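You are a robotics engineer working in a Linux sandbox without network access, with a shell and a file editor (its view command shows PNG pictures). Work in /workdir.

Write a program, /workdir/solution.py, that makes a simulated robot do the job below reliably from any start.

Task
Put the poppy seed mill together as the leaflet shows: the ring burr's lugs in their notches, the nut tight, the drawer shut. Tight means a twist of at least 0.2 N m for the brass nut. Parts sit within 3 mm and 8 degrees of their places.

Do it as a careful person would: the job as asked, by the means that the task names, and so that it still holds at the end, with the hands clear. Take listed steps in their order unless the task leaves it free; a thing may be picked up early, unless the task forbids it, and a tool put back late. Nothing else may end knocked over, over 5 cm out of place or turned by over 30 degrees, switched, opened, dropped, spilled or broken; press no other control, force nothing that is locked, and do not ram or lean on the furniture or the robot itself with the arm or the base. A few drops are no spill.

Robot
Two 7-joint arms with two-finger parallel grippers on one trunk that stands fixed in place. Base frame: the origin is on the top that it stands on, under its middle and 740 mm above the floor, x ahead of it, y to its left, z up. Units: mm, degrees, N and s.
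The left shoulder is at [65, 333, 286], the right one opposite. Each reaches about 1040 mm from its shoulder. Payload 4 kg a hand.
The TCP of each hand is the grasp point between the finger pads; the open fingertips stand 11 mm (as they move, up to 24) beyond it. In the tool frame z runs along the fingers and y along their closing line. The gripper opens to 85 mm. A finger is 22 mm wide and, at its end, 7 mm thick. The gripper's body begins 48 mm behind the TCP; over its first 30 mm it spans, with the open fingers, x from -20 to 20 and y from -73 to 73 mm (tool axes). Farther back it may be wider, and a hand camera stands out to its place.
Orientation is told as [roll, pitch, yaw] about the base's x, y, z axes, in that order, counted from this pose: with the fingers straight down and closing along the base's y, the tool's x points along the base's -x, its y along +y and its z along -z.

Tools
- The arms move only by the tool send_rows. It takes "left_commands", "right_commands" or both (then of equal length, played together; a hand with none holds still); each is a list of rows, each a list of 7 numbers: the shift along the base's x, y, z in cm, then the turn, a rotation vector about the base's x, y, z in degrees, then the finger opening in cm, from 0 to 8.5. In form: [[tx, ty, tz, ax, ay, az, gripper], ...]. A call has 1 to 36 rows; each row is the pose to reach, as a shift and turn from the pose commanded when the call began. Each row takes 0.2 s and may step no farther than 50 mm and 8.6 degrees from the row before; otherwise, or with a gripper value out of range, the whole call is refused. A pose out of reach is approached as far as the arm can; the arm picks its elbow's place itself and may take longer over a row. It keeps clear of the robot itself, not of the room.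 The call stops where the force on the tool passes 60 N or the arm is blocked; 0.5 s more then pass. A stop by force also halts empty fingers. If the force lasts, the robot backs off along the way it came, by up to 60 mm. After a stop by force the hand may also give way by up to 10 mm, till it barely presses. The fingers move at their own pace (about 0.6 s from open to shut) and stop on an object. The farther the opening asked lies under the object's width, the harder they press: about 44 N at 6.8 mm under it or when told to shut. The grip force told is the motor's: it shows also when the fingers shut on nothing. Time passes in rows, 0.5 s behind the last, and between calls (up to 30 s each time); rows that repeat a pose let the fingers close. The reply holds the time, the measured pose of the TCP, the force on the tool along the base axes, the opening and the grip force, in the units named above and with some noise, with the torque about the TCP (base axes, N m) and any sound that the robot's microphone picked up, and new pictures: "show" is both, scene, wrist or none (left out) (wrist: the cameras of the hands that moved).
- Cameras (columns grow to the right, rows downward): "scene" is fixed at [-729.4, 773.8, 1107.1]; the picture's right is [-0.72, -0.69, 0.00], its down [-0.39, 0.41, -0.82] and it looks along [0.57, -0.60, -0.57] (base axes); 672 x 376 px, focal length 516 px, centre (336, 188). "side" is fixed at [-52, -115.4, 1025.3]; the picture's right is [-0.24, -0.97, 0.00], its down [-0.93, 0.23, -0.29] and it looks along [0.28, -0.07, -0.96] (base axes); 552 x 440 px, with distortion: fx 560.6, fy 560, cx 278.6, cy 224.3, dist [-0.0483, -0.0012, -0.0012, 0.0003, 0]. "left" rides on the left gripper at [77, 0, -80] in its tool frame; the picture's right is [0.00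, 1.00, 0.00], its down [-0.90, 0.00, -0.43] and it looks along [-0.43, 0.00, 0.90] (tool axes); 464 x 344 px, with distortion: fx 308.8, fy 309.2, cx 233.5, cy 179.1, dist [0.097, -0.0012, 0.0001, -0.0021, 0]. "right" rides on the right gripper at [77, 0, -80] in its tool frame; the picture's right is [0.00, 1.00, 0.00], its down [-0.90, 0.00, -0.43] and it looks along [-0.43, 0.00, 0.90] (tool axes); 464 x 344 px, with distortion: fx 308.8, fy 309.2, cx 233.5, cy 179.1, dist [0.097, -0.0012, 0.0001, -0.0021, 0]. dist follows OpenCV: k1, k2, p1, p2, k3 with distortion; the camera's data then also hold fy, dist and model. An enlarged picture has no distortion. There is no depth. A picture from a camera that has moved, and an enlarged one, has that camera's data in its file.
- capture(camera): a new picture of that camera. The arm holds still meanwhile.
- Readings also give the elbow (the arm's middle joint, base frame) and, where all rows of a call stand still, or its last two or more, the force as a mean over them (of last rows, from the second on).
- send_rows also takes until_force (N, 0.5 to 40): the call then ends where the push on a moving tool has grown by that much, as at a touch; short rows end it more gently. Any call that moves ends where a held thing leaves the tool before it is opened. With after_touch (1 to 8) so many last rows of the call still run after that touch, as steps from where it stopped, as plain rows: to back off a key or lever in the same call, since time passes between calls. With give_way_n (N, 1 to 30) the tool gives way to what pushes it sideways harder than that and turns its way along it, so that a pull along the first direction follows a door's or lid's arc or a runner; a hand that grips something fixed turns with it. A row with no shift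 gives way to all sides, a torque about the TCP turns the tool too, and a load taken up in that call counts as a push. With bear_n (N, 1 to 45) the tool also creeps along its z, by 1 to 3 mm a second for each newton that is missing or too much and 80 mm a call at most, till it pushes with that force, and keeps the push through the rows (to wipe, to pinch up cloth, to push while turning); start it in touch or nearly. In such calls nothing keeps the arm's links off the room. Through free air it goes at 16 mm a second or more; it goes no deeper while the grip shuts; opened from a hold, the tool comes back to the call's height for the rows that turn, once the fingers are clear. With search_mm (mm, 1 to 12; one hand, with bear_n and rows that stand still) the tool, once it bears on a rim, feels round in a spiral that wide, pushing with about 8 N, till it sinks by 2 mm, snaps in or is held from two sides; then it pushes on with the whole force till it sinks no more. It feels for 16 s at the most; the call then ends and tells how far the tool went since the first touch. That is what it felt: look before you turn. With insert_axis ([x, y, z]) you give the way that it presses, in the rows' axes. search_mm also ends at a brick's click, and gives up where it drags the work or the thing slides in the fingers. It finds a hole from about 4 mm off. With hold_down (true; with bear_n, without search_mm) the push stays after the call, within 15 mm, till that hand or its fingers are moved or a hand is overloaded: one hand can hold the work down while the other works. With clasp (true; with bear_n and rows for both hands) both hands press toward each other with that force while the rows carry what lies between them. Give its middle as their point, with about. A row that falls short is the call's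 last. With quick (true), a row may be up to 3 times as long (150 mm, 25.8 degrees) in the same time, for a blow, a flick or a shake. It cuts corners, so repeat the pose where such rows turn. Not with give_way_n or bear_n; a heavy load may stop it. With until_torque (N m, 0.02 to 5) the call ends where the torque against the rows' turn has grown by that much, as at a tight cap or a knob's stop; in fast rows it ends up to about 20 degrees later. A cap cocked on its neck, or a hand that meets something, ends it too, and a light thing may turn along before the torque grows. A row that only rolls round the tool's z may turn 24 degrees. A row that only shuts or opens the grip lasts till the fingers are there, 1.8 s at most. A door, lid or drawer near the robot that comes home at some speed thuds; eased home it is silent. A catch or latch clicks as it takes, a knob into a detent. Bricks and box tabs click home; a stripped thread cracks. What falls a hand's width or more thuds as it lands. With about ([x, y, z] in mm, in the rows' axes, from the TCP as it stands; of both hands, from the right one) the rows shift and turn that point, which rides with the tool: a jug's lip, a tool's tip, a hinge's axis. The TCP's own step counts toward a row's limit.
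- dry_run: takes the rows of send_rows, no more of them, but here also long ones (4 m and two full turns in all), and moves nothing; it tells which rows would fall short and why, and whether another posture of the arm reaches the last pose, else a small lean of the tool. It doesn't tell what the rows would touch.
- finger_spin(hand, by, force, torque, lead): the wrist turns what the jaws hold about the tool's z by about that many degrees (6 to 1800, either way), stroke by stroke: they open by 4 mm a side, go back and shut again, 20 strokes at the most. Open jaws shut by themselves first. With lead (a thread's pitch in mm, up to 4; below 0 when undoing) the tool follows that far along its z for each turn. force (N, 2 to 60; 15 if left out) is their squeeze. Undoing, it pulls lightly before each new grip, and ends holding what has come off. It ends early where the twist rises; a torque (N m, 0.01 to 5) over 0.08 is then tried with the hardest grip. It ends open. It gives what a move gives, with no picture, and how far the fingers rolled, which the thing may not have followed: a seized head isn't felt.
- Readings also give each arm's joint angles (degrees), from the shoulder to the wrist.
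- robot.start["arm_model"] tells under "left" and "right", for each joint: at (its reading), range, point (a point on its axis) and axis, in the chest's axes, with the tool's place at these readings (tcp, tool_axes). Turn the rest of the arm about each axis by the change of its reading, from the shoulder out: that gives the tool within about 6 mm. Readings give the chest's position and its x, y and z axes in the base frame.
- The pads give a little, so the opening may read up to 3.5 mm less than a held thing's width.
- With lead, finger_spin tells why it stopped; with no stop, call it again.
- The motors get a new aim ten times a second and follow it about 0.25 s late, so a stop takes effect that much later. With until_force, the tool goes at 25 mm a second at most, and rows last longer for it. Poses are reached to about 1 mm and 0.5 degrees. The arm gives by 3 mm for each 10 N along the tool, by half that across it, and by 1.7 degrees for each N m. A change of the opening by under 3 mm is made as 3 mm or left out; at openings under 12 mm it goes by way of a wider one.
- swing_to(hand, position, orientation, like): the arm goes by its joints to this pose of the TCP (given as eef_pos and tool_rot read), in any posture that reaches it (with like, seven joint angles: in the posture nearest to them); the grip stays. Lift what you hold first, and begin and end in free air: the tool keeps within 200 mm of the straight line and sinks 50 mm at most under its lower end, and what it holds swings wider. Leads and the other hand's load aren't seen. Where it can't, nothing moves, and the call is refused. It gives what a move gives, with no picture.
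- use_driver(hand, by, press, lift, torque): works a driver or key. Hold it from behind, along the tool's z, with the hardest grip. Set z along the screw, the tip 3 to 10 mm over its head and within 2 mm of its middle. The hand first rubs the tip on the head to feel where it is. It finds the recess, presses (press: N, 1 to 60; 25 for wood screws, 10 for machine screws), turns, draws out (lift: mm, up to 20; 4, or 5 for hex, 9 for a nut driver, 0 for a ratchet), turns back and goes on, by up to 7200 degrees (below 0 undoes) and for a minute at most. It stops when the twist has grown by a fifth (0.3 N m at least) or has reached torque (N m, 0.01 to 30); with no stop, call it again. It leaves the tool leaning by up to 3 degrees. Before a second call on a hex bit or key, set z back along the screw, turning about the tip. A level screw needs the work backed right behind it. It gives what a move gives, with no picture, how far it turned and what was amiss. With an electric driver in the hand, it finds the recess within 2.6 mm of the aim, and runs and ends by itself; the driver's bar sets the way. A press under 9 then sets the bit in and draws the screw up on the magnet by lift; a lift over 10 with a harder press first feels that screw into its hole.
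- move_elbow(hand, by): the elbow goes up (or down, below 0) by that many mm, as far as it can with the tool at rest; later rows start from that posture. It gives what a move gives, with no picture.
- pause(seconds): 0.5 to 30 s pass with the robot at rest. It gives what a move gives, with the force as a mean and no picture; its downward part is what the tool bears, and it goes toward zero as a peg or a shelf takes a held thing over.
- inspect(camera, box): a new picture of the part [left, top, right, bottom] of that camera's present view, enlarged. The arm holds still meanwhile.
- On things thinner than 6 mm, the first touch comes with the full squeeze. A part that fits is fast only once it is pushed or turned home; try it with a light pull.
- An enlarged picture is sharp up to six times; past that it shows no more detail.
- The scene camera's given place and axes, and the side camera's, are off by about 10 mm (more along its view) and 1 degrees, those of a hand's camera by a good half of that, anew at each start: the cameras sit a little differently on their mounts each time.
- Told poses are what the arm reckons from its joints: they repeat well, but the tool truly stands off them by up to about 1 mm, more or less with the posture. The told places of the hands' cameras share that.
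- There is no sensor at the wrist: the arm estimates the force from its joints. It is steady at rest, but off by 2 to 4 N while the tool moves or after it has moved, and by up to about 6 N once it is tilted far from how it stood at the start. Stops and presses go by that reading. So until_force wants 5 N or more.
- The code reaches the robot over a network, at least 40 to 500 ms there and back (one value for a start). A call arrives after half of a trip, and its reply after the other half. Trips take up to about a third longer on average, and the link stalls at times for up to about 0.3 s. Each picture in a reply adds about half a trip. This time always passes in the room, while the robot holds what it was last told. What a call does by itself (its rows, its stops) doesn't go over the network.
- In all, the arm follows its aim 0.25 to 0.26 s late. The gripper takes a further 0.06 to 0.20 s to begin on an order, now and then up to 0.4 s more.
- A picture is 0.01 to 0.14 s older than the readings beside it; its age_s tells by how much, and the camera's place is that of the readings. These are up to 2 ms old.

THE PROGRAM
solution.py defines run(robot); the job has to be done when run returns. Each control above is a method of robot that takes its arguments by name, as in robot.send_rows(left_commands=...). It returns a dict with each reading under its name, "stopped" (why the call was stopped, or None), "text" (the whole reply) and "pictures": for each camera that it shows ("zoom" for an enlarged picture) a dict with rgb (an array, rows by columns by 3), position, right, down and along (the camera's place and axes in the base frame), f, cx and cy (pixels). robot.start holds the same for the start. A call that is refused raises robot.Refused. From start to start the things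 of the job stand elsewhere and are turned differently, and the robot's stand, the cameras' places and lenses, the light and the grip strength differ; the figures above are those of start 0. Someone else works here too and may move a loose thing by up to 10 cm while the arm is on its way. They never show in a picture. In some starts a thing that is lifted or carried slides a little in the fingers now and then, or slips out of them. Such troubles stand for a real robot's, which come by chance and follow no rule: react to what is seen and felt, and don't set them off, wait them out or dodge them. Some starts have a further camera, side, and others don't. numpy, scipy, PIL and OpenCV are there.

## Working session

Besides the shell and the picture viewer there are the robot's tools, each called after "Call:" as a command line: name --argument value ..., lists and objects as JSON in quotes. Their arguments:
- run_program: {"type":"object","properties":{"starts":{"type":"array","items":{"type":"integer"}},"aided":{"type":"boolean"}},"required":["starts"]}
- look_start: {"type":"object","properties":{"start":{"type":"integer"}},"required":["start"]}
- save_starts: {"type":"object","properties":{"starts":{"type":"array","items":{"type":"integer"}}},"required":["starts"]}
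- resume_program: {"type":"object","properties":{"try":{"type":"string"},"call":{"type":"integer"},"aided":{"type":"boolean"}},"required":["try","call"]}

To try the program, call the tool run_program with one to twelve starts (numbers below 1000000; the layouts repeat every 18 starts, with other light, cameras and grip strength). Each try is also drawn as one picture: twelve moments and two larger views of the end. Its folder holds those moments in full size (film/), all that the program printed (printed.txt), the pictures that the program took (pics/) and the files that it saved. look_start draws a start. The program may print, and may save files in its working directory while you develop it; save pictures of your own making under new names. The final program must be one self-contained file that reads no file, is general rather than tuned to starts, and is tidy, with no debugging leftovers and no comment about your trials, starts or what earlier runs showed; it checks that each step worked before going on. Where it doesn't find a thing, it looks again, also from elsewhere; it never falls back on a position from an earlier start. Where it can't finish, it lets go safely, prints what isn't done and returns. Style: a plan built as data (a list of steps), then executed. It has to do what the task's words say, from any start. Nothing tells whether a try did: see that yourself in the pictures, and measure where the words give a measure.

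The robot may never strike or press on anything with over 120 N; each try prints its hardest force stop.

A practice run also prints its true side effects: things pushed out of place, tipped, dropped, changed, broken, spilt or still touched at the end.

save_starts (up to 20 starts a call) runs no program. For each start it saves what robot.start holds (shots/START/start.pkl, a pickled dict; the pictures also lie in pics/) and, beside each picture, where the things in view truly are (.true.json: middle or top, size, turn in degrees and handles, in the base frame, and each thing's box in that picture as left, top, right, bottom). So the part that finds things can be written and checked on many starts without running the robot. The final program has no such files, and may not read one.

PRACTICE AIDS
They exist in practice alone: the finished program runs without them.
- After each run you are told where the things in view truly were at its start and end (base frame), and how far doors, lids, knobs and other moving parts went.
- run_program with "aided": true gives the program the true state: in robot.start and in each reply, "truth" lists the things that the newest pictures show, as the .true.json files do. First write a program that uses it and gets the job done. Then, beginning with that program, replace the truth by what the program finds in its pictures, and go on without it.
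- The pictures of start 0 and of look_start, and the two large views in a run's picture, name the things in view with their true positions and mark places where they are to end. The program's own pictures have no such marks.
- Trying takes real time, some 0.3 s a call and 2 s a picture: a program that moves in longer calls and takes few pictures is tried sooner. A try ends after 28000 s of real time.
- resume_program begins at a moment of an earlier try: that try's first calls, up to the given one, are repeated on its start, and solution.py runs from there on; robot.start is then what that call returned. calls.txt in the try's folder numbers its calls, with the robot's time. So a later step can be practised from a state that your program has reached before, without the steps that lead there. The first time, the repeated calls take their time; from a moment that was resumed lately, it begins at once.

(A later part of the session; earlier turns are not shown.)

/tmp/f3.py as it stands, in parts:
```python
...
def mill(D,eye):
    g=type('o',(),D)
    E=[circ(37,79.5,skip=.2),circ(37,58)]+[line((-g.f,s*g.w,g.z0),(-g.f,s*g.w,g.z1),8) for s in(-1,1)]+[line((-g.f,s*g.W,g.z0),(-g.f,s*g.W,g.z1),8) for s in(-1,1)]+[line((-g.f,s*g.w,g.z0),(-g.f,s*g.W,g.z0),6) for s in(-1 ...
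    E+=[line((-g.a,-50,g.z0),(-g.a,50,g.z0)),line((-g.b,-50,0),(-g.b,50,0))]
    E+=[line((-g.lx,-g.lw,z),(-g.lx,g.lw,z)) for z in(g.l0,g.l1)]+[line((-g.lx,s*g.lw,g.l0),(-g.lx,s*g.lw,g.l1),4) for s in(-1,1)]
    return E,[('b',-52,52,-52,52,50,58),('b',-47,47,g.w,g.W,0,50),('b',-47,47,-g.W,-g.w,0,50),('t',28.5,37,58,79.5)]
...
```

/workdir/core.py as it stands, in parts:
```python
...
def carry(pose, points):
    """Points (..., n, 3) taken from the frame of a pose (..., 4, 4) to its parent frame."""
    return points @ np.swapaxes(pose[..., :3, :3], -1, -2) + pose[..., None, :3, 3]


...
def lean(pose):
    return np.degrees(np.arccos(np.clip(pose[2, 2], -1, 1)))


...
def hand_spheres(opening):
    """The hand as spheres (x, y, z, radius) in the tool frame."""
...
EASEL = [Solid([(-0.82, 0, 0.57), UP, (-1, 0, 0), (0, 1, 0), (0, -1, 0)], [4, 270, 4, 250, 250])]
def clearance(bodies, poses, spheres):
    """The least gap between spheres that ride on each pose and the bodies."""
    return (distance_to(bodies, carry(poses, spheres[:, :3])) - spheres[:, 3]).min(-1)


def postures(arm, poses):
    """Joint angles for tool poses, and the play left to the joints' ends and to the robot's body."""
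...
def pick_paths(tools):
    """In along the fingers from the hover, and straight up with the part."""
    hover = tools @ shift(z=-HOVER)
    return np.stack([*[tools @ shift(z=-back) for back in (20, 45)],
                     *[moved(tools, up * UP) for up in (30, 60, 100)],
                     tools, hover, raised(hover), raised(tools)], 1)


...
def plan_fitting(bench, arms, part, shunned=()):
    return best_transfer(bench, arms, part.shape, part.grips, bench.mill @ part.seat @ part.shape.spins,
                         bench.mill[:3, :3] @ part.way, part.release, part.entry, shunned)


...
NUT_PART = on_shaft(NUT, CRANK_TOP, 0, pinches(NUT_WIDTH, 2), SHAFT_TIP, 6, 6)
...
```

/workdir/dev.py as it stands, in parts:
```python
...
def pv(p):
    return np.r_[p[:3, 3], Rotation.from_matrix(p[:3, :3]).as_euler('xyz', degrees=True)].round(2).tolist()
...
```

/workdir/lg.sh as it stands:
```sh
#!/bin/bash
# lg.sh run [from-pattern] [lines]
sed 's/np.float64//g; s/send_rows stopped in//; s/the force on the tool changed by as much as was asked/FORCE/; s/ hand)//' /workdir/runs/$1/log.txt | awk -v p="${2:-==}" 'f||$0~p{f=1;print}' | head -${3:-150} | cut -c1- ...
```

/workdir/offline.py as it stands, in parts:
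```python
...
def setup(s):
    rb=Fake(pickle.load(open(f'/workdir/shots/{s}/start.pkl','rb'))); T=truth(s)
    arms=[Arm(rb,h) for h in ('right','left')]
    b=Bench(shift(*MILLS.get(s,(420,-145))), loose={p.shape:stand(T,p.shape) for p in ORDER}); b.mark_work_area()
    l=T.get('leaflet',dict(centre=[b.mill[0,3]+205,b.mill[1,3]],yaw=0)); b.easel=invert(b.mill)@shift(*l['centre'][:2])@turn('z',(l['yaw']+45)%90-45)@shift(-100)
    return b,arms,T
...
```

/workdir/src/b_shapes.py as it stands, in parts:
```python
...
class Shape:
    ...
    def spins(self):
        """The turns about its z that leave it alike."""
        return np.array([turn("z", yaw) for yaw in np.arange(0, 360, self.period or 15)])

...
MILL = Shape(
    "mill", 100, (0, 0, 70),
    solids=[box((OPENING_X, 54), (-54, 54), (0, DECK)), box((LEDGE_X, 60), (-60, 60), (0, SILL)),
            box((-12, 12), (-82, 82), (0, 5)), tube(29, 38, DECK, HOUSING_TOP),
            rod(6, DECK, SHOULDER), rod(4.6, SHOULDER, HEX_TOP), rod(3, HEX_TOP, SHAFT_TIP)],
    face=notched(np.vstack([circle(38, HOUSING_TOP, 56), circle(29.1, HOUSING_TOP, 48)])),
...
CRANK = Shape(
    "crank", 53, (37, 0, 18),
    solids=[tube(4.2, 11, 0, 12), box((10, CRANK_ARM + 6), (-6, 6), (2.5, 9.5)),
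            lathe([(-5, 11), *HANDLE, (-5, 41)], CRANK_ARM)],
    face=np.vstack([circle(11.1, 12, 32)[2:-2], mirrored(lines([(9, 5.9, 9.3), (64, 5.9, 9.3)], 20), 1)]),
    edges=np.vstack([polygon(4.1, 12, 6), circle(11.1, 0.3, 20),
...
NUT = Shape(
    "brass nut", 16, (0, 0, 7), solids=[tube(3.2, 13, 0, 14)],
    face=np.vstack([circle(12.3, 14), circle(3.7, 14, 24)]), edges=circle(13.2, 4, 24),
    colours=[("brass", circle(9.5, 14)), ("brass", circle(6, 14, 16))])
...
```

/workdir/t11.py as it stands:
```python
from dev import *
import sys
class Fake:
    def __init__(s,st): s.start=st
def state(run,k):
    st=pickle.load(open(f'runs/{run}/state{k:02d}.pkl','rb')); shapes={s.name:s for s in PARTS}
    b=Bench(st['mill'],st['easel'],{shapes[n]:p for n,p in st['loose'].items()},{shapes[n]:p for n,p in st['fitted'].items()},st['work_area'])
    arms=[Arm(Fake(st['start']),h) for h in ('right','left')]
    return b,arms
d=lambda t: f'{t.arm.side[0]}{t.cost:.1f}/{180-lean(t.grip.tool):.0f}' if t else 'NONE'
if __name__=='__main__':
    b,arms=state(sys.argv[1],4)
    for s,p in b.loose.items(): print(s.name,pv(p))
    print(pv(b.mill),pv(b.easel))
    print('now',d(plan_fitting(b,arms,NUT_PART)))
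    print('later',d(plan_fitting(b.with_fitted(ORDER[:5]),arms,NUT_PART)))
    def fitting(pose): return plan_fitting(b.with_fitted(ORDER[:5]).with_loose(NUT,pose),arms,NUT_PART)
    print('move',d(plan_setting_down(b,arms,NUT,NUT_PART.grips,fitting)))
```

View /workdir/runs/030_start365/film.png

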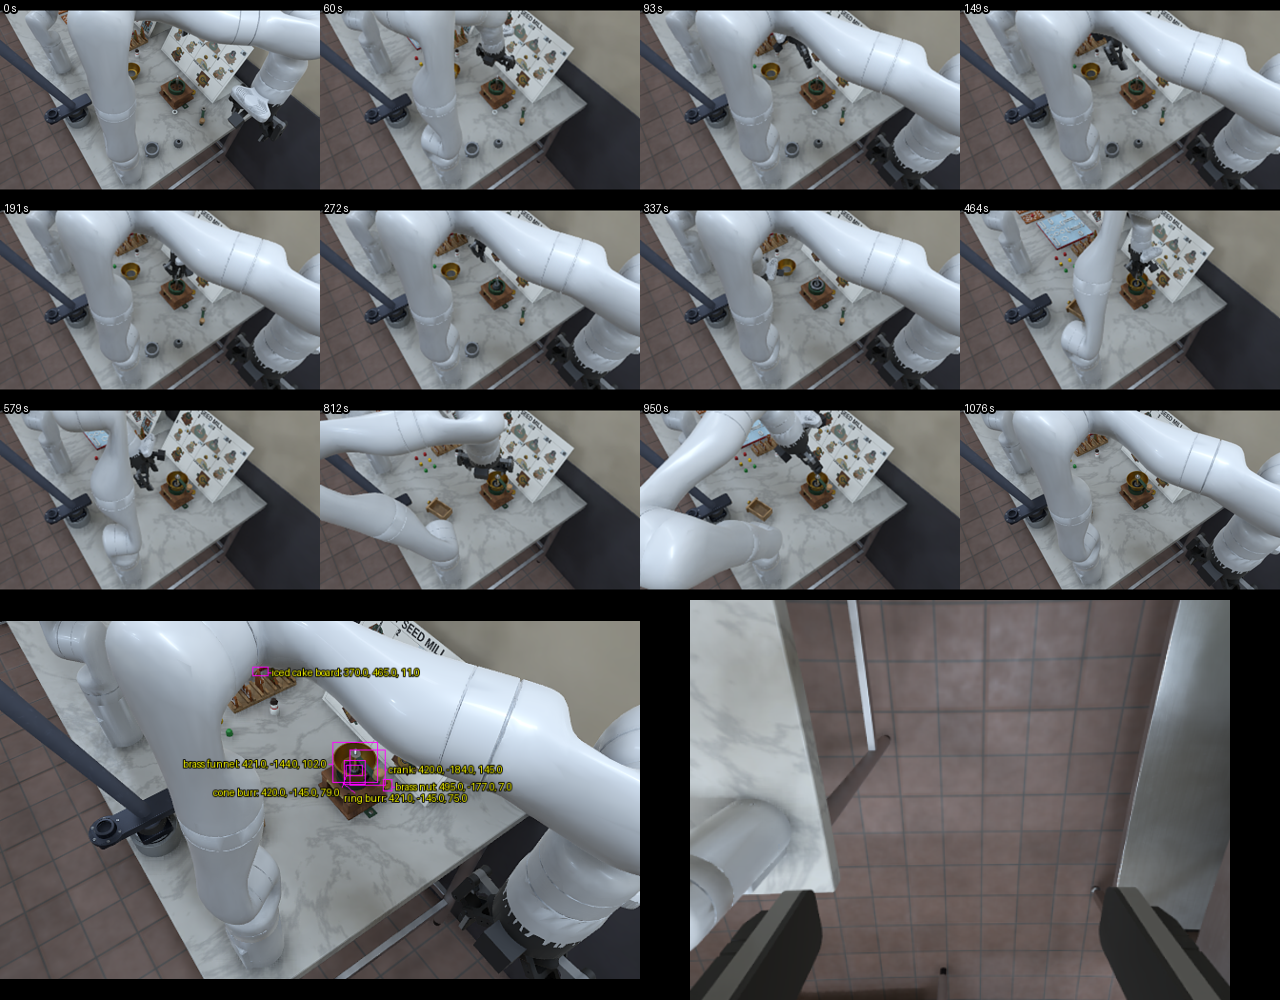

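```bash
cd /workdir && cat src/b_shapes.py | sed -n 60,157p; cat > t12.py <<'E'
from t11 import *
from offline import setup
b,arms=state('030_start365',4)
b0,a0,T=setup(5)
print('truth5',pv(b0.loose[NUT]),pv(b0.easel), T.get('leaflet'), d(plan_fitting(b0,a0,NUT_PART)))
for arm in arms:
  for g in NUT_PART.grips:
    picks=b.loose[NUT]@NUT.spins@g.tool
    paths=pick_paths(picks); sp=hand_spheres(g.opening)
    gaps={n:clearance([o],paths,sp) for n,o in (('mill',(b.mill,MILL.solids)),('easel',(b.mill@b.easel,EASEL)),('crank',(b.loose[CRANK],CRANK.solids)))}
    tot=np.min([x.min(1) for x in gaps.values()],0); i=tot.argmax()
    low=(carry(paths,sp[:,:3])[...,2]-sp[:,3]).min((1,2))
    print(arm.side,'tilt %.0f'%(180-lean(g.tool)),'spin',i,len(picks),'gap %.1f'%tot[i],{k:v[i].round(0).tolist() for k,v in gaps.items()},'low %.1f'%low[i], 'margin',postures(arm,paths[i,-4:])[1].round())
E
python3 t12.py
```

```text
def polygon(apothem, z, sides):
    angle = (np.arange(sides) + 0.5) * 2 * np.pi / sides
    radius = apothem / np.cos(np.pi / sides)
    return lines(np.c_[radius * np.cos(angle), radius * np.sin(angle), np.full(sides, z)], 3, True)


# The mill's x runs from its drawer opening to its back; the notches and bolts lie along its y.
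DECK, HOUSING_TOP, SHOULDER, HEX_TOP, SHAFT_TIP = 58.0, 80.0, 128.0, 139.0, 154.0
CRANK_TOP, THREAD_START = 140.0, 146.0
SILL, OPENING_X, LEDGE_X = 8.0, -50.0, -54.0

MILL = Shape(
    "mill", 100, (0, 0, 70),
    solids=[box((OPENING_X, 54), (-54, 54), (0, DECK)), box((LEDGE_X, 60), (-60, 60), (0, SILL)),
            box((-12, 12), (-82, 82), (0, 5)), tube(29, 38, DECK, HOUSING_TOP),
            rod(6, DECK, SHOULDER), rod(4.6, SHOULDER, HEX_TOP), rod(3, HEX_TOP, SHAFT_TIP)],
    face=notched(np.vstack([circle(38, HOUSING_TOP, 56), circle(29.1, HOUSING_TOP, 48)])),
    edges=np.vstack(
        [rectangle((-50.1, 53.8), (-53.9, 53.9), DECK - 1.2, 10), circle(6, SHOULDER - 0.2, 16),
         circle(2, SHAFT_TIP, 8), circle(37.9, DECK + 0.4),
         mirrored(lines([(-12, 59, 2.3), (-12, 82, 2.3), (12, 82, 2.3), (12, 59, 2.3)], 6), 1),
         mirrored(mirrored(lines([(4.3, 29, HOUSING_TOP), (4.3, 38, HOUSING_TOP)], 3), 0), 1)]
        + [circle(3.5, DECK + 0.5, 10, 16.5 * np.cos(a), 16.5 * np.sin(a))
           for a in np.radians(np.arange(0, 360, 60))]),
    colours=[("green", notched(circle(33.5, HOUSING_TOP))),
             ("wood", rectangle((-45, 45), (-45, 45), DECK))],
    flanks=[((6, 90), (6, SHOULDER), 0), ((3, HEX_TOP + 1), (3, SHAFT_TIP - 1), 0)], period=180)

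WASHER = Shape(
    "thrust washer", 13, (0, 0, 4), solids=[tube(6.4, 11.5, 0, 8)],
    face=np.vstack([circle(11.4, 7.8), circle(6.5, 7.8, 28)]), edges=circle(11.5, 0.5, 24),
    colours=[("white", circle(9, 8)), ("table", circle(17, 0))])

CONE = Shape(
    "cone burr", 24, (0, 0, 13),
    solids=[tube(6.4, 19.2, 0, 9), lathe([(6.4, 9), (19.2, 9), (11, 26), (6.4, 26)])],
    face=np.vstack([circle(10.8, 26), circle(6.6, 26, 32)]), edges=circle(19.2, 0.8, 24),
    colours=[("steel", circle(8.7, 26)), ("dim", circle(15.5, 16)), ("dark", circle(4, 26, 12))])

RING = Shape(
    "ring burr", 37, (0, 0, 17),
    solids=[tube(21.4, 28.5, 0, 34), box((28, 35.4), (-3.2, 3.2), (13.5, 20.5)),
            box((-35.4, -28), (-3.2, 3.2), (13.5, 20.5))],
    face=np.vstack([circle(28.3, 33.5, 48), circle(21.5, 33.5, 48)]),
    edges=np.vstack([circle(28.5, 0.5, 24), mirrored(np.vstack([
        lines([(29, -3.2, 20.2), (35.3, -3.2, 20.2), (35.3, 3.2, 20.2), (29, 3.2, 20.2)], 5),
        lines([(35.3, -3.2, 20), (35.3, -3.2, 13), (35.3, 3.2, 13), (35.3, 3.2, 20)], 3)]), 0)]),
    colours=[("steel", circle(24.8, 34))], flanks=[((28.5, 1), (28.5, 33), 0)], period=180)

FUNNEL = Shape(
    "brass funnel", 52, (0, 0, 20),
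    solids=[tube(29, 33.2, 0, 13), tube(21.6, 33, 10, 12.8),
            lathe([(29.2, 12.8), (32.5, 12.8), (47, 40), (44.5, 40)])],
    face=np.vstack([circle(47, 40, 56), circle(44.5, 40, 56)]),
    edges=np.vstack([circle(29.2, 12.8), circle(21.6, 11.8), circle(33.2, 0.4)]),
    colours=[("brass", circle(38, 28.5)), ("brass", circle(45.7, 40))],
    flanks=[((33.2, 0), (33.2, 13), 0), ((32.5, 12.8), (47, 40), 0)],
    rests=[shift(-19, 0, 31.4) @ turn("y", 71)], cores=[("brass", circle(27, 12, 16))])

CRANK_ARM = 75.0
HANDLE = [(5.5, 11), (10.9, 20), (11.4, 32), (9, 37), (4.5, 41)]     # the outline of its wooden knob
CRANK = Shape(
    "crank", 53, (37, 0, 18),
    solids=[tube(4.2, 11, 0, 12), box((10, CRANK_ARM + 6), (-6, 6), (2.5, 9.5)),
            lathe([(-5, 11), *HANDLE, (-5, 41)], CRANK_ARM)],
    face=np.vstack([circle(11.1, 12, 32)[2:-2], mirrored(lines([(9, 5.9, 9.3), (64, 5.9, 9.3)], 20), 1)]),
    edges=np.vstack([polygon(4.1, 12, 6), circle(11.1, 0.3, 20),
                     mirrored(lines([(9, 5.9, 2.7), (64, 5.9, 2.7)], 10), 1)]),
    colours=[("green", lines([(10, 0, 9.5), (58, 0, 9.5)])), ("steel", circle(8, 12, 16)),
             ("wood", circle(4, 40.5, 8, CRANK_ARM))],
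    flanks=[((11.1, 0), (11.1, 12), 0), *[(*pair, CRANK_ARM) for pair in zip(HANDLE, HANDLE[1:])]],
    period=360, face_period=360,
    rests=[shift(-37, 18 * side, 11) @ turn("y", 2.6) @ turn("x", 81 * side) for side in (-1, 1)],
    cores=[("green", lines([(14, 0, 6), (62, 0, 6)])), ("wood", circle(4, 27, 8, CRANK_ARM))])

NUT = Shape(
    "brass nut", 16, (0, 0, 7), solids=[tube(3.2, 13, 0, 14)],
    face=np.vstack([circle(12.3, 14), circle(3.7, 14, 24)]), edges=circle(13.2, 4, 24),
    colours=[("brass", circle(9.5, 14)), ("brass", circle(6, 14, 16))])

# The drawer's x runs from the back of its front plate to its rear wall; its knob is at -x.
DRAWER_LENGTH, KNOB_END, KNOB_Z = 88.0, -28.0, 19.5
DRAWER = Shape(
    "seed drawer", 70, (30, 0, 18),
    solids=[box((-8, 0), (-36, 36), (0, 37)), box((0, 88), (-29, 29), (0, 4)),
            box((0, 88), (25, 29), (0, 35)), box((0, 88), (-29, -25), (0, 35)),
            box((84, 88), (-29, 29), (0, 35)), box((KNOB_END, -19), (-7.5, 7.5), (12, 27))],
    face=np.vstack([lines([(0, -29, 34.9), (88.1, -29, 34.9), (88.1, 29, 34.9), (0, 29, 34.9)], 14),
                    lines([(0, -25.1, 34.9), (84.2, -25.1, 34.9), (84.2, 25.1, 34.9), (0, 25.1, 34.9)], 12),
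                    lines([(-7.9, -40, 36.6), (-7.9, 40, 36.6)], 14),
                    lines([(0, -40, 36.6), (0, 40, 36.6)], 14)]),
    edges=mirrored(np.vstack([
        lines([(0, 29, 0.6), (88, 29, 0.6), (88, 29, 35)], 6),
        lines([(-7.9, 35.8, 0.6), (-7.9, 35.8, 36.6), (0, 35.8, 36.6), (0, 35.8, 0.6)], 4),
        lines([(-7.9, 0, 0.6), (-7.9, 35.8, 0.6)], 4), lines([(88, 0, 0.6), (88, 29, 0.6)], 4)]), 1),
    colours=[("brass", circle(2.5, 28, 8, -23.5)),
             ("wood", rectangle((-4, 86), (-27, 27), 35))], period=360, face_period=360)

truth5 [495.0, -177.0, 0.0, 0.0, 0.0, 133.0] [110.02, 77.75, 0.0, 0.0, 0.0, -1.0] {'name': 'leaflet', 'centre': [630.0, -69.0, 133.0], 'size': [420.0, 193.0, 265.0], 'yaw': -91.0, 'tilt': 0, 'foot_top_z': [0.0, 265.0], 'box': [46, 143, 429, 365]} r4.3/0
right tilt 0 spin 12 24 gap 0.6 {'mill': [7.0, 9.0, 9.0, 11.0, 36.0, 1.0, 23.0, 89.0, 89.0], 'easel': [17.0, 31.0, 22.0, 39.0, 62.0, 5.0, 48.0, 138.0, 138.0], 'crank': [65.0, 75.0, 68.0, 83.0, 113.0, 56.0, 94.0, 216.0, 216.0]} low 3.1 margin [42. 44. 50. 50.]
right tilt 12 spin 0 24 gap 1.4 {'mill': [8.0, 16.0, 7.0, 13.0, 37.0, 1.0, 33.0, 100.0, 89.0], 'easel': [20.0, 30.0, 30.0, 47.0, 70.0, 13.0, 42.0, 125.0, 139.0], 'crank': [67.0, 78.0, 70.0, 86.0, 115.0, 59.0, 97.0, 218.0, 216.0]} low 3.5 margin [ 9.  9. 11. 11.]
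right tilt 12 spin 9 24 gap -8.7 {'mill': [-4.0, 0.0, -7.0, 8.0, 38.0, -9.0, 24.0, 101.0, 90.0], 'easel': [3.0, 14.0, 11.0, 28.0, 51.0, -6.0, 27.0, 114.0, 123.0], 'crank': [64.0, 71.0, 70.0, 85.0, 114.0, 55.0, 88.0, 213.0, 215.0]} low 3.5 margin [48. 53. 40. 41.]
right tilt 25 spin 2 24 gap -3.4 {'mill': [4.0, 13.0, -3.0, 11.0, 36.0, -3.0, 33.0, 103.0, 87.0], 'easel': [2.0, 8.0, 15.0, 32.0, 55.0, -2.0, 14.0, 103.0, 124.0], 'crank': [73.0, 89.0, 71.0, 88.0, 119.0, 64.0, 113.0, 229.0, 218.0]} low 3.7 margin [2. 2. 3. 3.]
right tilt 25 spin 8 24 gap -12.1 {'mill': [-4.0, 2.0, -8.0, 6.0, 38.0, -8.0, 25.0, 110.0, 89.0], 'easel': [-6.0, 3.0, 5.0, 22.0, 45.0, -12.0, 13.0, 97.0, 110.0], 'crank': [59.0, 65.0, 73.0, 89.0, 117.0, 52.0, 77.0, 209.0, 216.0]} low 3.7 margin [50. 55. 36. 38.]
right tilt 35 spin 20 24 gap -7.1 {'mill': [-1.0, 7.0, -7.0, 6.0, 41.0, -7.0, 30.0, 121.0, 92.0], 'easel': [-2.0, 3.0, 10.0, 28.0, 50.0, -7.0, 9.0, 99.0, 117.0], 'crank': [50.0, 59.0, 66.0, 89.0, 117.0, 44.0, 67.0, 208.0, 217.0]} low 3.7 margin [31. 34. 28. 32.]
right tilt 35 spin 7 24 gap -9.1 {'mill': [-6.0, -0.0, -9.0, 6.0, 38.0, -9.0, 24.0, 115.0, 89.0], 'easel': [1.0, 10.0, 12.0, 29.0, 52.0, -5.0, 19.0, 105.0, 116.0], 'crank': [52.0, 59.0, 65.0, 93.0, 120.0, 39.0, 65.0, 207.0, 219.0]} low 3.7 margin [46. 50. 38. 41.]
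left tilt 0 spin 12 24 gap 0.6 {'mill': [7.0, 9.0, 9.0, 11.0, 36.0, 1.0, 23.0, 89.0, 89.0], 'easel': [17.0, 31.0, 22.0, 39.0, 62.0, 5.0, 48.0, 138.0, 138.0], 'crank': [65.0, 75.0, 68.0, 83.0, 113.0, 56.0, 94.0, 216.0, 216.0]} low 3.1 margin [47. 42. 19. 19.]
left tilt 12 spin 0 24 gap 1.4 {'mill': [8.0, 16.0, 7.0, 13.0, 37.0, 1.0, 33.0, 100.0, 89.0], 'easel': [20.0, 30.0, 30.0, 47.0, 70.0, 13.0, 42.0, 125.0, 139.0], 'crank': [67.0, 78.0, 70.0, 86.0, 115.0, 59.0, 97.0, 218.0, 216.0]} low 3.5 margin [ 25.   4. -99. -99.]
left tilt 12 spin 9 24 gap -8.7 {'mill': [-4.0, 0.0, -7.0, 8.0, 38.0, -9.0, 24.0, 101.0, 90.0], 'easel': [3.0, 14.0, 11.0, 28.0, 51.0, -6.0, 27.0, 114.0, 123.0], 'crank': [64.0, 71.0, 70.0, 85.0, 114.0, 55.0, 88.0, 213.0, 215.0]} low 3.5 margin [-99. -99. -99. -99.]
left tilt 25 spin 2 24 gap -3.4 {'mill': [4.0, 13.0, -3.0, 11.0, 36.0, -3.0, 33.0, 103.0, 87.0], 'easel': [2.0, 8.0, 15.0, 32.0, 55.0, -2.0, 14.0, 103.0, 124.0], 'crank': [73.0, 89.0, 71.0, 88.0, 119.0, 64.0, 113.0, 229.0, 218.0]} low 3.7 margin [ 30.  18. -99. -99.]
left tilt 25 spin 8 24 gap -12.1 {'mill': [-4.0, 2.0, -8.0, 6.0, 38.0, -8.0, 25.0, 110.0, 89.0], 'easel': [-6.0, 3.0, 5.0, 22.0, 45.0, -12.0, 13.0, 97.0, 110.0], 'crank': [59.0, 65.0, 73.0, 89.0, 117.0, 52.0, 77.0, 209.0, 216.0]} low 3.7 margin [-99. -99. -99. -99.]
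left tilt 35 spin 20 24 gap -7.1 {'mill': [-1.0, 7.0, -7.0, 6.0, 41.0, -7.0, 30.0, 121.0, 92.0], 'easel': [-2.0, 3.0, 10.0, 28.0, 50.0, -7.0, 9.0, 99.0, 117.0], 'crank': [50.0, 59.0, 66.0, 89.0, 117.0, 44.0, 67.0, 208.0, 217.0]} low 3.7 margin [-99. -99. -99. -99.]
left tilt 35 spin 7 24 gap -9.1 {'mill': [-6.0, -0.0, -9.0, 6.0, 38.0, -9.0, 24.0, 115.0, 89.0], 'easel': [1.0, 10.0, 12.0, 29.0, 52.0, -5.0, 19.0, 105.0, 116.0], 'crank': [52.0, 59.0, 65.0, 93.0, 120.0, 39.0, 65.0, 207.0, 219.0]} low 3.7 margin [-99. -99. -99. -99.]
```

```bash
cd /workdir && sed -n 78,120p runs/030_start365/log.txt | sed 's/np.float64//g' | cut -c1-200; sed -n 168,178p runs/030_start365/calls.txt | cut -c1-260; cat src/d_arm.py
```

```text
== #160 t321 set the funnel on the ring burr cpu 61
take #160 t321 brass funnel left cost 0.1 lean 29
  detect 039_l seed drawer None
  detect 039_l brass funnel ([315.3, 81.7, -0.1, 0.0], 0.91)
  detect 040_l brass funnel ([315.4, 81.6, -0.1, 0.0], 0.91)
!! #173 t343 set the funnel on the ring burr: the fingers shut on something else than the brass funnel
  mill 041_l [0.0, 0.1, 0.1, 0.0, 0.0, -0.0]
  along 041_l brass funnel [-0.1, 0.2, 80.2, 0.2, 1.1, -0.0] 0.0
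  detect 042_l brass funnel ([394.2, 61.0, -0.0, 0.0], 0.9)
  tipped 042_l brass funnel None
take #184 t358 brass funnel left cost 0.1 lean 29
  detect 043_l seed drawer None
  detect 043_l brass funnel ([393.7, 61.4, -0.0, 0.0], 0.91)
  detect 044_l brass funnel ([393.8, 61.2, -0.1, 0.0], 0.91)
  push 045_l brass funnel [0.6, -0.6, 0.0] 0.91
  slide 046_l brass funnel [0.3, 0.0, 0.0, 0.0, 0.0, -0.4] 0.9 w 4.8
  taken #198 t380 w 4.8 32.1 in hand [1.0, 0.1, -1.4, 0.2, -0.2, 0.2]
  slide 047_l brass funnel [0.2, -0.1, 0.0, -0.1, -0.0, -0.4] 0.83 w 4.8
  feel #203 t388 left [0.4, -0.2, -0.3] part [-0.4, 0.2, 164.2, 0.2, -0.1, -149.8] F [-0.4, 1.6, 0.0]
  feel #207 t394 left [0.2, -0.6, 0.4] part [-0.2, 0.3, 97.4, -0.0, -0.2, -150.3] F [-0.3, 0.8, 0.2]
  slide 048_l brass funnel [0.6, 0.3, 0.0, -0.1, -0.0, -0.4] 0.83 w 4.8
  mill 049_l [-0.4, -0.3, -0.1, 0.0, 0.0, 0.0]
  feel #213 t399 left [-0.4, -0.4, -2.8] part [0.0, 0.6, 82.0, -0.3, 0.3, -149.8] F [-0.1, 1.4, 4.4]
  mill 050_l [-0.1, -0.2, 0.1, 0.0, 0.0, 0.1]
  along 050_l brass funnel [0.7, 0.2, 81.8, -0.2, -0.3, 0.1] 0.97
== #219 t411 put the crank on the shaft's hexagon cpu 69
take #219 t411 crank right cost 1.2 lean 0
  detect 051_r crank ([475.7, -277.1, -0.0, -138.5], 0.87)
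  detect 051_r brass nut None
  detect 052_r crank ([475.8, -277.1, -0.0, -138.5], 0.89)
  push 053_r crank [-0.1, -0.4, 0.2] 0.94
  slide 054_r crank [0.2, -0.2, 0.0, -0.0, -0.0, -0.0] 0.92 w 22.4
  taken #234 t450 w 22.4 33.7 in hand [-0.1, 0.1, 0.6, -0.1, -0.1, 0.4]
  slide 055_r crank [0.3, -0.1, -0.0, -0.0, 0.0, 0.1] 0.91 w 22.4
  feel #238 t458 left [0.5, 0.6, -0.2] part [-0.5, -0.6, 164.2, 0.1, -0.1, -90.2] F [-0.2, 0.6, -1.5]
  feel #242 t462 left [0.0, 0.1, 0.5] part [0.0, -0.3, 142.5, 0.2, -0.5, -90.1] F [0.2, 1.0, -1.4]
  slide 056_r crank [-0.1, -0.1, -0.0, -0.0, 0.0, 0.2] 0.95 w 22.4
  mill 057_r [0.0, -0.1, -0.1, 0.0, 0.0, 0.0]
    #248 send_rows stopped in row 7 (right hand): the force on the tool changed by as much as was asked
  feel #248 t468 left [0.1, -0.1, -3.2] part [0.0, -0.0, 128.1, 0.2, -0.2, -90.3] F [0.1, -0.6, 0.4]
  mill 058_r [0.3, 0.0, -0.1, 0.0, 0.0, -0.1]
  along 058_r crank [-0.0, -0.2, 129.1, 1.1, 2.2, -91.0] 0.91
== #253 t485 put the nut on the thread cpu 75
168 336.4 s send_rows
169 337.2 s send_rows
170 339.7 s send_rows
171 340.9 s send_rows
172 342.3 s send_rows
173 343.3 s send_rows
174 345.4 s send_rows
175 347.0 s send_rows
176 352.6 s swing_to
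177 353.4 s send_rows
178 353.6 s inspect


# -------------------------------------------------------------------------------------- arms

WIDE_OPEN = 85.0


def fingertips(opening):
    """How far the fingertips stand beyond the TCP; they swing on 57 mm links."""
    return 24.2 - 57.15 + np.sqrt(57.15 ** 2 - (opening / 2 - 6) ** 2)


def finger_solids(opening):
    tip, gap = fingertips(opening), opening / 2
    return [solid for side in (-1, 1) for solid in (
        box((-11.5, 11.5), (side * gap, side * (gap + 9)), (tip - 16, tip + 0.5)),
        box((-13, 13), (side * gap, side * (gap + 15)), (tip - 38, tip - 16)),
        box((-20, 20), (side * gap, side * (gap + 28)), (tip - 70, tip - 38)))]


class Chain:
    """An arm's kinematics, with its elbow kept up in the plane of shoulder and wrist."""
    FREE = [0, 1, 3, 4, 5, 6]

    def __init__(self, model, chest):
        self.rest, self.limits = np.array(model["at"]), np.array(model["range"])
        self.axes, self.points = unit(np.array(model["axis"])), np.array(model["point"]) + chest
        self.tool = frame(np.array(model["tcp"]) + chest, np.array(model["tool_axes"]).T)
        self.roll_sense = np.sign(self.axes[6] @ self.tool[:3, 2])

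    def forward(self, joints):
        """The tool's poses, and each joint's point and axis, for joint angles (n, 7)."""
        links, points, axes = np.tile(np.eye(4), (len(joints), 1, 1)), [], []
        for angle, point, axis in zip(np.radians(joints - self.rest).T, self.points, self.axes):
            points.append(links[:, :3, :3] @ point + links[:, :3, 3])
            axes.append(links[:, :3, :3] @ axis)
            links[:, :3, :3] = links[:, :3, :3] @ Rotation.from_rotvec(angle[:, None] * axis).as_matrix()
            links[:, :3, 3] = points[-1] - links[:, :3, :3] @ point
        return links @ self.tool, np.stack(points, 1), np.stack(axes, 1)

    def inverse(self, poses):
        """Joint angles for tool poses, and how far within their limits (below 0: out of reach)."""
        wrist = poses[:, :3, 3] - 310 * poses[:, :3, 2] - self.points[0]
        joints = np.tile([0, 25, 0, 90, 0, 65, 0.0], (len(poses), 1))
        joints[:, 0] = self.axes[0, 2] * np.degrees(np.arctan2(wrist[:, 1], wrist[:, 0]))
        twist = (invert(self.forward(joints)[0]) @ poses).transpose(1, 2, 0)
        joints[:, 6] = heading(twist) * self.roll_sense
        for _ in range(14):
            tools, points, axes = self.forward(joints)
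            turns = Rotation.from_matrix(poses[:, :3, :3] @ tools[:, :3, :3].transpose(0, 2, 1))
            error = np.hstack([(poses - tools)[:, :3, 3] / 300, turns.as_rotvec()])
            slopes = np.dstack([np.cross(axes, tools[:, None, :3, 3] - points) / 300, axes])[:, self.FREE]
            step = np.linalg.solve(slopes @ slopes.transpose(0, 2, 1) + 1e-3 * np.eye(6),
                                   slopes @ error[..., None])[..., 0]
            joints[:, self.FREE] += np.degrees(step / np.maximum(1, 2 * np.abs(step).max(1, keepdims=True)))
            joints[:, 3] = joints[:, 3].clip(5, 170)
        joints = (joints + 180) % 360 - 180
        margin = np.minimum(joints - self.limits[:, 0], self.limits[:, 1] - joints).min(1)
        return joints, np.where(np.linalg.norm(error, axis=1) < 3e-3, margin, -99)


class Arm:
    """One arm with its gripper and camera."""

    def __init__(self, robot, side):
        self.robot, self.side = robot, side
        self.chain = Chain(robot.start["arm_model"][side], np.array(robot.start["chest position"]))
        self.read(robot.start)
        self.opening, self.lens = min(self.width, WIDE_OPEN), robot.start["pictures"][side]
        self.camera = Camera(invert(self.pose) @ picture_pose(self.lens))

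    def read(self, reply):
        rotation = Rotation.from_euler("xyz", reply[f"{self.side}_tool_rot"], degrees=True)
        self.pose = frame(reply[f"{self.side}_eef_pos"], rotation.as_matrix()) @ FINGERS_DOWN
        self.joints = np.array(reply[f"{self.side}_joint angles"])
        self.force = np.array(reply[f"{self.side}_contact_force"])
        self.width = reply[f"{self.side}_grip_width"]
        return reply

    @property
    def pads(self):
        """The pose of the spot between the finger pads that holds a part."""
        return self.pose @ shift(z=fingertips(self.width) - 6)

    def swing(self, joints):
        """Go to joint angles in free air, in legs short enough to need no detour."""
        poses = self.chain.forward(np.linspace(self.joints, joints, 13))[0]
        path = poses[:, :3, 3]
        chord = np.linspace(path[0], path[-1], 13)
        if np.linalg.norm(path - chord, axis=1).max() > 130 or path[:, 2].min() < chord[:, 2].min() - 30:
            self.swing((self.joints + joints) / 2)
            return self.swing(joints)
        angles = Rotation.from_matrix((poses[-1] @ FINGERS_DOWN)[:3, :3]).as_euler("xyz", degrees=True)
        reply = self.read(self.robot.swing_to(hand=self.side, position=path[-1].tolist(),
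                                              orientation=angles.tolist(), like=joints.tolist()))
        if reply["stopped"]:
            raise Setback(f"the {self.side} arm was stopped: {reply['stopped']}")

    def send(self, steps, **options):
        """Run rows given as shifts in mm and turns; gives why they were stopped, if they were."""
        rows = [[*(step[:3] / 10).tolist(), *step[3:].tolist(), self.opening / 10]
                for step in np.asarray(steps, float)]
        return self.read(self.robot.send_rows(**{f"{self.side}_commands": rows}, **options))["stopped"]

    def move(self, offset, spin=(0, 0, 0), pace=25.0, **options):
        """Shift and turn the tool in a straight line, by at most `pace` mm a row."""
        count = int(max(min(np.linalg.norm(offset) / pace, 34), np.linalg.norm(spin) / 6)) + 1
        return self.send(np.outer(np.arange(1, count + 1) / count, np.r_[offset, spin]), **options)

    def go(self, pose, pace=25.0, **options):
        spin = Rotation.from_matrix(pose[:3, :3] @ self.pose[:3, :3].T).as_rotvec(degrees=True)
        return self.move((pose - self.pose)[:3, 3], spin, pace, **options)

    def reach(self, pose):
        """Go to a pose in free air."""
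        stopped = self.go(pose)
        if stopped:
            raise Setback(f"the {self.side} arm was stopped: {stopped}")

    def settle(self, pose):
        """Go to a pose in free air, and take up what the arm falls short of it."""
        for _ in range(3):
            self.reach(pose)
            if np.abs(pose - self.pose)[:3, 3].max() < 0.25:
                return

    def grip(self, opening):
        self.opening = float(np.clip(opening, 0, WIDE_OPEN))
        self.send(np.zeros((2, 6)))

    def view(self, picture):
        return View(picture, self.camera, [(self.pose, finger_solids(self.width))])

    def enlarge(self, corners):
        return self.robot.inspect(camera=self.side, box=[float(c) for c in corners])["pictures"]["zoom"]

    def look(self, point, radius):
        """An enlarged view of what lies within a radius of a point."""
        eye = self.pose @ self.camera.on_tool @ nudge(self.camera.error)
        x, y, z = carry(invert(eye), point[None])[0]
        size = np.array(self.lens["rgb"].shape[1::-1])
        half = size * np.clip(self.lens["f"] * radius / z / size[1], 1 / 12, 1 / 2)
        middle = np.array([self.lens["cx"], self.lens["cy"]]) + self.lens["f"] * np.array([x, y]) / z
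        middle = np.clip(middle, half, size - half)
        return self.view(self.enlarge([*(middle - half), *(middle + half)]))

    def look_round(self):
        """The camera's whole view at twice its resolution."""
        size = np.array(self.lens["rgb"].shape[1::-1])
        tile = size // 2 + 6
        corners = [(size - tile) * [i, j] for j in (0, 1) for i in (0, 1)]
        return self.view(stitched([self.enlarge([*corner, *(corner + tile)]) for corner in corners]))

    def eye_on(self, point, distance, slant, spin=0.0, bearing=None):
        """The tool pose at which the camera looks at a point from a distance.

        The hand slants back from the bearing (its shoulder's to the point, if left out). With no
        spin about its own axis its camera is outermost, and looks straight down at a slant of 25.
        """
        if bearing is None:
            bearing = np.degrees(np.arctan2(*(point - self.chain.points[0])[1::-1]))
        pose = turn("z", bearing) @ turn("y", -slant) @ turn("z", 180 + spin) @ FINGERS_DOWN
        return moved(pose, point - carry(pose @ self.camera.on_tool, distance * UP[None])[0])
```

```bash
cd /workdir && grep -h -H '^!!\|^end' runs/030_start3{60,61,62,63,64,66,67,68,69,70,71}/log.txt | sed 's/runs.030_start//; s/.log.txt//' | cut -c1-170; grep -H 'taken' runs/0{28,30}_*/log.txt | awk '$5<8' | sed 's/runs.0//; s/.log.txt//' | cut -c1-120
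```

```text
360:!! #186 t396 set the funnel on the ring burr: the brass funnel has slid in the fingers
360:!! #422 t959 put the drawer in its opening: the seed drawer has slid in the fingers
360:!! #453 t1047 put the drawer in its opening: the seed drawer slipped out of the fingers
360:!! #513 t1200 The mill is put together.
360:end #516 t1217 cpu 123
361:!! #408 t912 The mill is put together.
361:end #411 t930 cpu 88
362:!! #411 t891 The mill is put together.
362:end #414 t908 cpu 101
363:!! #180 t348 set the funnel on the ring burr: the brass funnel has slid in the fingers
363:!! #248 t459 put the crank on the shaft's hexagon: the crank has slid in the fingers
363:!! #451 t974 The mill is put together.
363:end #454 t992 cpu 100
364:!! #381 t927 The mill is put together.
364:end #384 t946 cpu 83
366:!! #362 t864 put the drawer in its opening: the fingers did not get round the seed drawer
366:!! #380 t920 put the drawer in its opening: the seed drawer stood elsewhere
366:!! #386 t946 put the drawer in its opening: the seed drawer stood elsewhere
366:!! #438 t1071 The mill is put together.
366:end #441 t1090 cpu 191
367:!! #390 t1009 The mill is put together.
367:end #393 t1028 cpu 86
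368:!! #230 t408 put the crank on the shaft's hexagon: the left arm was stopped: stopped (left hand): the held thing left the tool; the commanded pose is now the measured
368:!! #462 t1010 The mill is put together.
368:end #465 t1028 cpu 116
369:!! #418 t969 The mill is put together.
369:end #421 t987 cpu 97
370:!! #195 t355 set the ring burr's lugs in their notches: the ring burr does not go in
370:!! #445 t940 put the drawer in its opening: the seed drawer has slid in the fingers
370:!! #499 t1066 The mill is put together.
370:end #502 t1083 cpu 117
371:!! #384 t919 put the drawer in its opening: the seed drawer is not on its seat
371:!! #405 t988 The mill is put together.
371:end #407 t998 cpu 119
```

```bash
cd /workdir && ./lg.sh 030_start366 'put the drawer in' 48; echo; ./lg.sh 030_start370 'ring burr.s lugs' 75
```

```text
== #352 t825 put the drawer in its opening cpu 94
take #352 t825 seed drawer right cost 9.1 lean 35
  detect 064_r seed drawer ([148.2, -443.4, -0.1, -0.3], 0.92)
  detect 065_r seed drawer ([147.8, -443.1, -0.1, -0.5], 0.94)
    #361  row 7 (right: FORCE
!! #362 t864 put the drawer in its opening: the fingers did not get round the seed drawer
  mill 066_r [0.4, -0.8, 0.2, 0.0, 0.0, 0.0]
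  along 066_r seed drawer [-51.7, -0.7, 8.0, 0.0, -7.0, -0.2] 0.0
  detect 067_r seed drawer ([147.7, -443.1, -0.0, -0.7], 0.94)
take #374 t889 seed drawer right cost 10.1 lean 35
  detect 068_r seed drawer ([283.2, -444.4, 0.0, 179.2], 0.34)
  detect 069_r seed drawer ([278.9, -444.8, 0.0, 178.8], 0.33)
!! #380 t920 put the drawer in its opening: the seed drawer stood elsewhere
take #382 t927 seed drawer right cost 7.0 lean 25
  detect 070_r seed drawer ([147.7, -442.3, -0.0, -0.7], 0.88)
!! #386 t946 put the drawer in its opening: the seed drawer stood elsewhere
take #388 t952 seed drawer right cost 11.2 lean 35
  detect 071_r seed drawer ([148.1, -442.9, -0.0, -0.4], 0.92)
  detect 072_r seed drawer ([147.9, -442.5, -0.1, -0.7], 0.94)
  push 073_r seed drawer [0.6, 0.9, 0.4] 0.89
  slide 074_r seed drawer [0.2, 0.2, 0.0, -0.1, 0.0, 0.0] 0.89 w 8.0
  taken #401 t987 w 8.0 44.3 in hand [0.4, 0.1, -0.2, 0.1, 0.1, 0.1]
  slide 075_r seed drawer [0.1, 0.0, -0.0, -0.0, 0.0, 0.1] 0.87 w 8.0
  feel #406 t1002 left [0.0, -0.7, -0.0] part [-152.1, 0.7, 9.5, 0.0, 0.2, -0.3] F [-0.2, 1.0, -0.5]
  feel #410 t1006 left [-0.5, -0.8, -0.0] part [-144.4, 0.6, 9.5, -0.3, -0.2, 0.2] F [-0.7, 0.8, -1.4]
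  slide 076_r seed drawer [0.0, 0.1, -0.0, -0.2, -0.0, -0.0] 0.86 w 8.0
  mill 077_r [-0.0, 0.0, 0.0, 0.0, 0.0, 0.0]
  feel #416 t1012 left [-0.2, -1.0, 0.1] part [-114.0, 1.1, 9.4, 0.1, 0.2, 0.2] F [-2.1, 0.3, -1.1]
  mill 078_r [0.5, -0.5, 0.2, 0.0, 0.0, 0.0]
  along 078_r seed drawer [-112.3, -0.8, 0.6, 0.0, -6.9, 0.0] 0.89
== #422 t1026 push the drawer shut cpu 184
  mill 079_l [0.2, 0.0, 0.1, 0.0, 0.0, 0.0]
  along 079_l seed drawer [-48.9, 0.4, 7.6, -0.4, -3.3, 0.0] 0.9
!! #438 t1071 The mill is put together.
end #441 t1090 cpu 191

== #119 t259 set the ring burr's lugs in their notches cpu 55
take #119 t259 ring burr left cost 0.7 lean 12
  detect 029_l ring burr ([309.3, -218.8, -0.0, 50.0], 0.81)
  detect 029_l crank ([339.1, -128.5, -0.0, 107.7], 0.88)
  detect 029_l brass nut None
  detect 030_l ring burr ([309.6, -218.6, 0.0, 50.5], 0.8)
  push 031_l ring burr [-0.6, 0.7, -0.8] 0.72
  slide 032_l ring burr [0.3, 0.1, -0.0, 0.0, -0.0, 0.1] 0.77 w 57.2
  taken #131 t290 w 57.2 35.4 in hand [-0.4, 0.4, 0.5, 0.0, 0.3, -1.0]
  slide 033_l ring burr [0.6, 0.3, 0.0, -0.0, -0.0, -0.1] 0.78 w 57.2
  feel #136 t298 left [0.2, -0.1, 0.3] part [-0.4, 0.3, 163.7, -0.3, 0.3, -89.6] F [0.3, 2.3, -3.6]
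  feel #140 t304 left [-0.3, -0.8, 0.0] part [0.3, 1.1, 84.0, -0.0, 0.4, -89.7] F [-0.7, 0.6, -2.8]
  slide 034_l ring burr [1.0, 0.0, 0.0, 0.0, 0.0, -0.1] 0.64 w 56.9
  mill 035_l [-0.1, -0.0, -0.1, 0.0, 0.0, 0.1]
  feel #146 t309 left [0.7, -0.4, -3.5] part [-0.6, 0.3, 67.3, 0.2, -0.1, -89.8] F [-1.3, 2.8, 1.9]
  feel #147 t310 left [-0.0, 0.5, 3.6] part [-0.5, -0.4, 80.2, -0.4, 0.1, -89.7] F [-0.5, 2.3, -3.3]
  slide 036_l ring burr [0.6, -0.3, 0.0, 0.1, 0.0, -0.1] 0.59 w 56.5
  mill 037_l [-0.0, 0.1, -0.1, 0.0, 0.0, 0.0]
  feel #153 t316 left [-0.3, 0.5, -3.6] part [0.3, -0.2, 67.5, 0.1, 0.3, -89.9] F [-1.9, 2.3, 3.6]
  feel #154 t317 left [-0.1, 0.2, 3.6] part [-0.1, -1.2, 80.3, -0.2, -0.1, -88.7] F [0.2, -0.4, -3.2]
  slide 038_l ring burr [0.8, -0.2, 0.0, 0.1, 0.0, -0.1] 0.59 w 56.5
  mill 039_l [-0.1, -0.1, -0.2, 0.0, 0.0, 0.0]
  feel #159 t321 left [-0.0, 0.0, -3.6] part [0.1, -1.1, 67.5, 0.2, 0.1, -88.6] F [-1.3, 4.6, 2.1]
  feel #160 t322 left [0.7, 0.4, 3.4] part [-0.8, 0.2, 80.4, 0.0, -0.3, -91.5] F [-1.3, 1.6, -2.6]
  slide 040_l ring burr [0.8, -0.2, -0.0, 0.1, 0.0, -0.0] 0.59 w 56.5
  mill 041_l [-0.3, -0.1, -0.2, 0.0, 0.0, -0.0]
  feel #166 t327 left [0.0, 1.2, -2.7] part [-0.4, -0.4, 66.5, -0.0, -0.1, -91.6] F [0.1, -2.0, 3.3]
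  feel #167 t329 left [0.3, -1.4, 3.1] part [0.6, 1.1, 80.8, 0.3, -0.3, -90.5] F [1.1, 2.2, -1.8]
  slide 042_l ring burr [0.7, -0.3, -0.0, 0.0, 0.0, -0.0] 0.61 w 56.5
  mill 043_l [-0.0, 0.1, -0.2, 0.0, 0.0, 0.0]
    #173  row 7 (left: FORCE
  feel #173 t334 left [0.5, 0.6, -3.6] part [0.4, -0.4, 67.5, -0.1, 0.2, -90.0] F [-2.0, 1.6, -0.1]
  feel #174 t335 left [0.2, 0.1, 0.3] part [-1.1, -0.3, 83.6, 0.2, -0.3, -90.0] F [-0.9, 0.6, -1.7]
  slide 044_l ring burr [0.8, -0.3, 0.0, 0.1, -0.0, 0.0] 0.62 w 56.5
  mill 045_l [0.0, 0.0, -0.1, 0.0, 0.0, 0.0]
  feel #180 t340 left [-0.2, 0.4, -3.6] part [-0.6, -0.7, 67.4, 0.2, -0.4, -90.0] F [2.0, 1.6, 1.8]
  feel #181 t342 left [0.8, -1.1, 2.8] part [-0.8, -0.9, 81.0, -0.1, 0.0, -92.2] F [-1.4, 3.3, -2.5]
  slide 046_l ring burr [1.1, -0.1, 0.0, -0.0, 0.0, 0.0] 0.59 w 56.5
  mill 047_l [0.0, -0.0, -0.0, 0.0, 0.0, 0.0]
    #187  row 5 (left: FORCE
  feel #187 t346 left [-0.6, -0.1, -16.2] part [0.9, -2.2, 80.2, 0.3, -0.3, -92.4] F [-1.6, 1.5, 0.4]
  feel #188 t347 left [0.3, -0.3, -0.3] part [-0.7, 2.4, 84.3, -0.5, 0.2, -87.6] F [-1.0, 0.2, -4.0]
  slide 048_l ring burr [1.3, -0.0, 0.0, 0.1, 0.0, -0.0] 0.54 w 56.5
  mill 049_l [-0.2, -0.3, -0.1, 0.0, 0.0, 0.0]
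    #194  row 7 (left: FORCE
  feel #194 t352 left [0.3, 1.4, -8.0] part [-0.3, 0.2, 71.9, 0.2, -0.1, -87.6] F [-0.8, -0.7, -1.1]
!! #195 t355 set the ring burr's lugs in their notches: the ring burr does not go in
    #200  row 13 (left: FORCE
  feel #200 t368 left [0.0, 0.5, -4.9] part [-214.4, 45.7, 0.9, 0.2, -0.4, 0.2] F [-1.2, 0.6, -3.2]
set down #202 t370 48
take #204 t373 ring burr left cost 0.8 lean 12
  detect 050_l seed drawer ([407.4, -152.4, 0.0, 164.5], 0.37)
  detect 050_l brass funnel None
  detect 050_l crank ([339.8, -129.1, -0.0, 107.3], 0.75)
  detect 050_l brass nut None
  detect 050_l ring burr ([203.3, -100.4, -0.0, 5.6], 0.82)
  detect 051_l ring burr ([203.4, -100.4, 0.0, 5.8], 0.84)
  push 052_l ring burr [-0.1, -0.1, -0.1] 0.82
  slide 053_l ring burr [-0.3, 0.0, -0.0, 0.1, -0.0, 0.1] 0.82 w 57.2
  taken #217 t400 w 57.2 36.2 in hand [0.4, -0.2, -0.4, -0.1, -0.2, -0.3]
  slide 054_l ring burr [-0.6, 0.4, -0.0, -0.0, 0.0, 0.1] 0.81 w 57.2
  feel #221 t408 left [-0.0, -0.6, -0.6] part [-0.1, 0.7, 164.6, -0.2, 0.1, -89.9] F [-0.4, 2.2, -1.6]
  feel #225 t415 left [0.7, 0.7, 0.1] part [-0.6, -0.8, 83.9, 0.1, -0.0, -90.0] F [-0.1, 0.7, -2.6]
  slide 055_l ring burr [-0.1, 0.4, 0.0, 0.0, 0.0, -0.0] 0.81 w 57.2
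  mill 056_l [-0.2, 0.1, -0.1, 0.0, 0.0, 0.0]
  feel #231 t420 left [-0.4, -0.1, -0.2] part [0.2, 0.2, 64.1, 0.0, -0.0, -89.9] F [-0.9, 2.6, -4.1]
  mill 057_l [-0.2, 0.0, -0.1, 0.0, 0.0, 0.0]
  along 057_l ring burr [0.2, 0.2, 58.8, 0.1, 1.3, 124.5] 0.94
== #237 t435 set the funnel on the ring burr cpu 73
take #237 t435 brass funnel left cost 0.1 lean 29
  detect 058_l seed drawer ([297.0, 35.3, -0.0, 80.5], 0.77)
  detect 058_l brass funnel ([172.7, 60.0, -0.0, 0.0], 0.67)
  detect 058_l crank None
  detect 059_l brass funnel ([172.7, 60.1, -0.0, 0.0], 0.7)
  push 060_l brass funnel [0.4, -0.1, 0.0] 0.9
```

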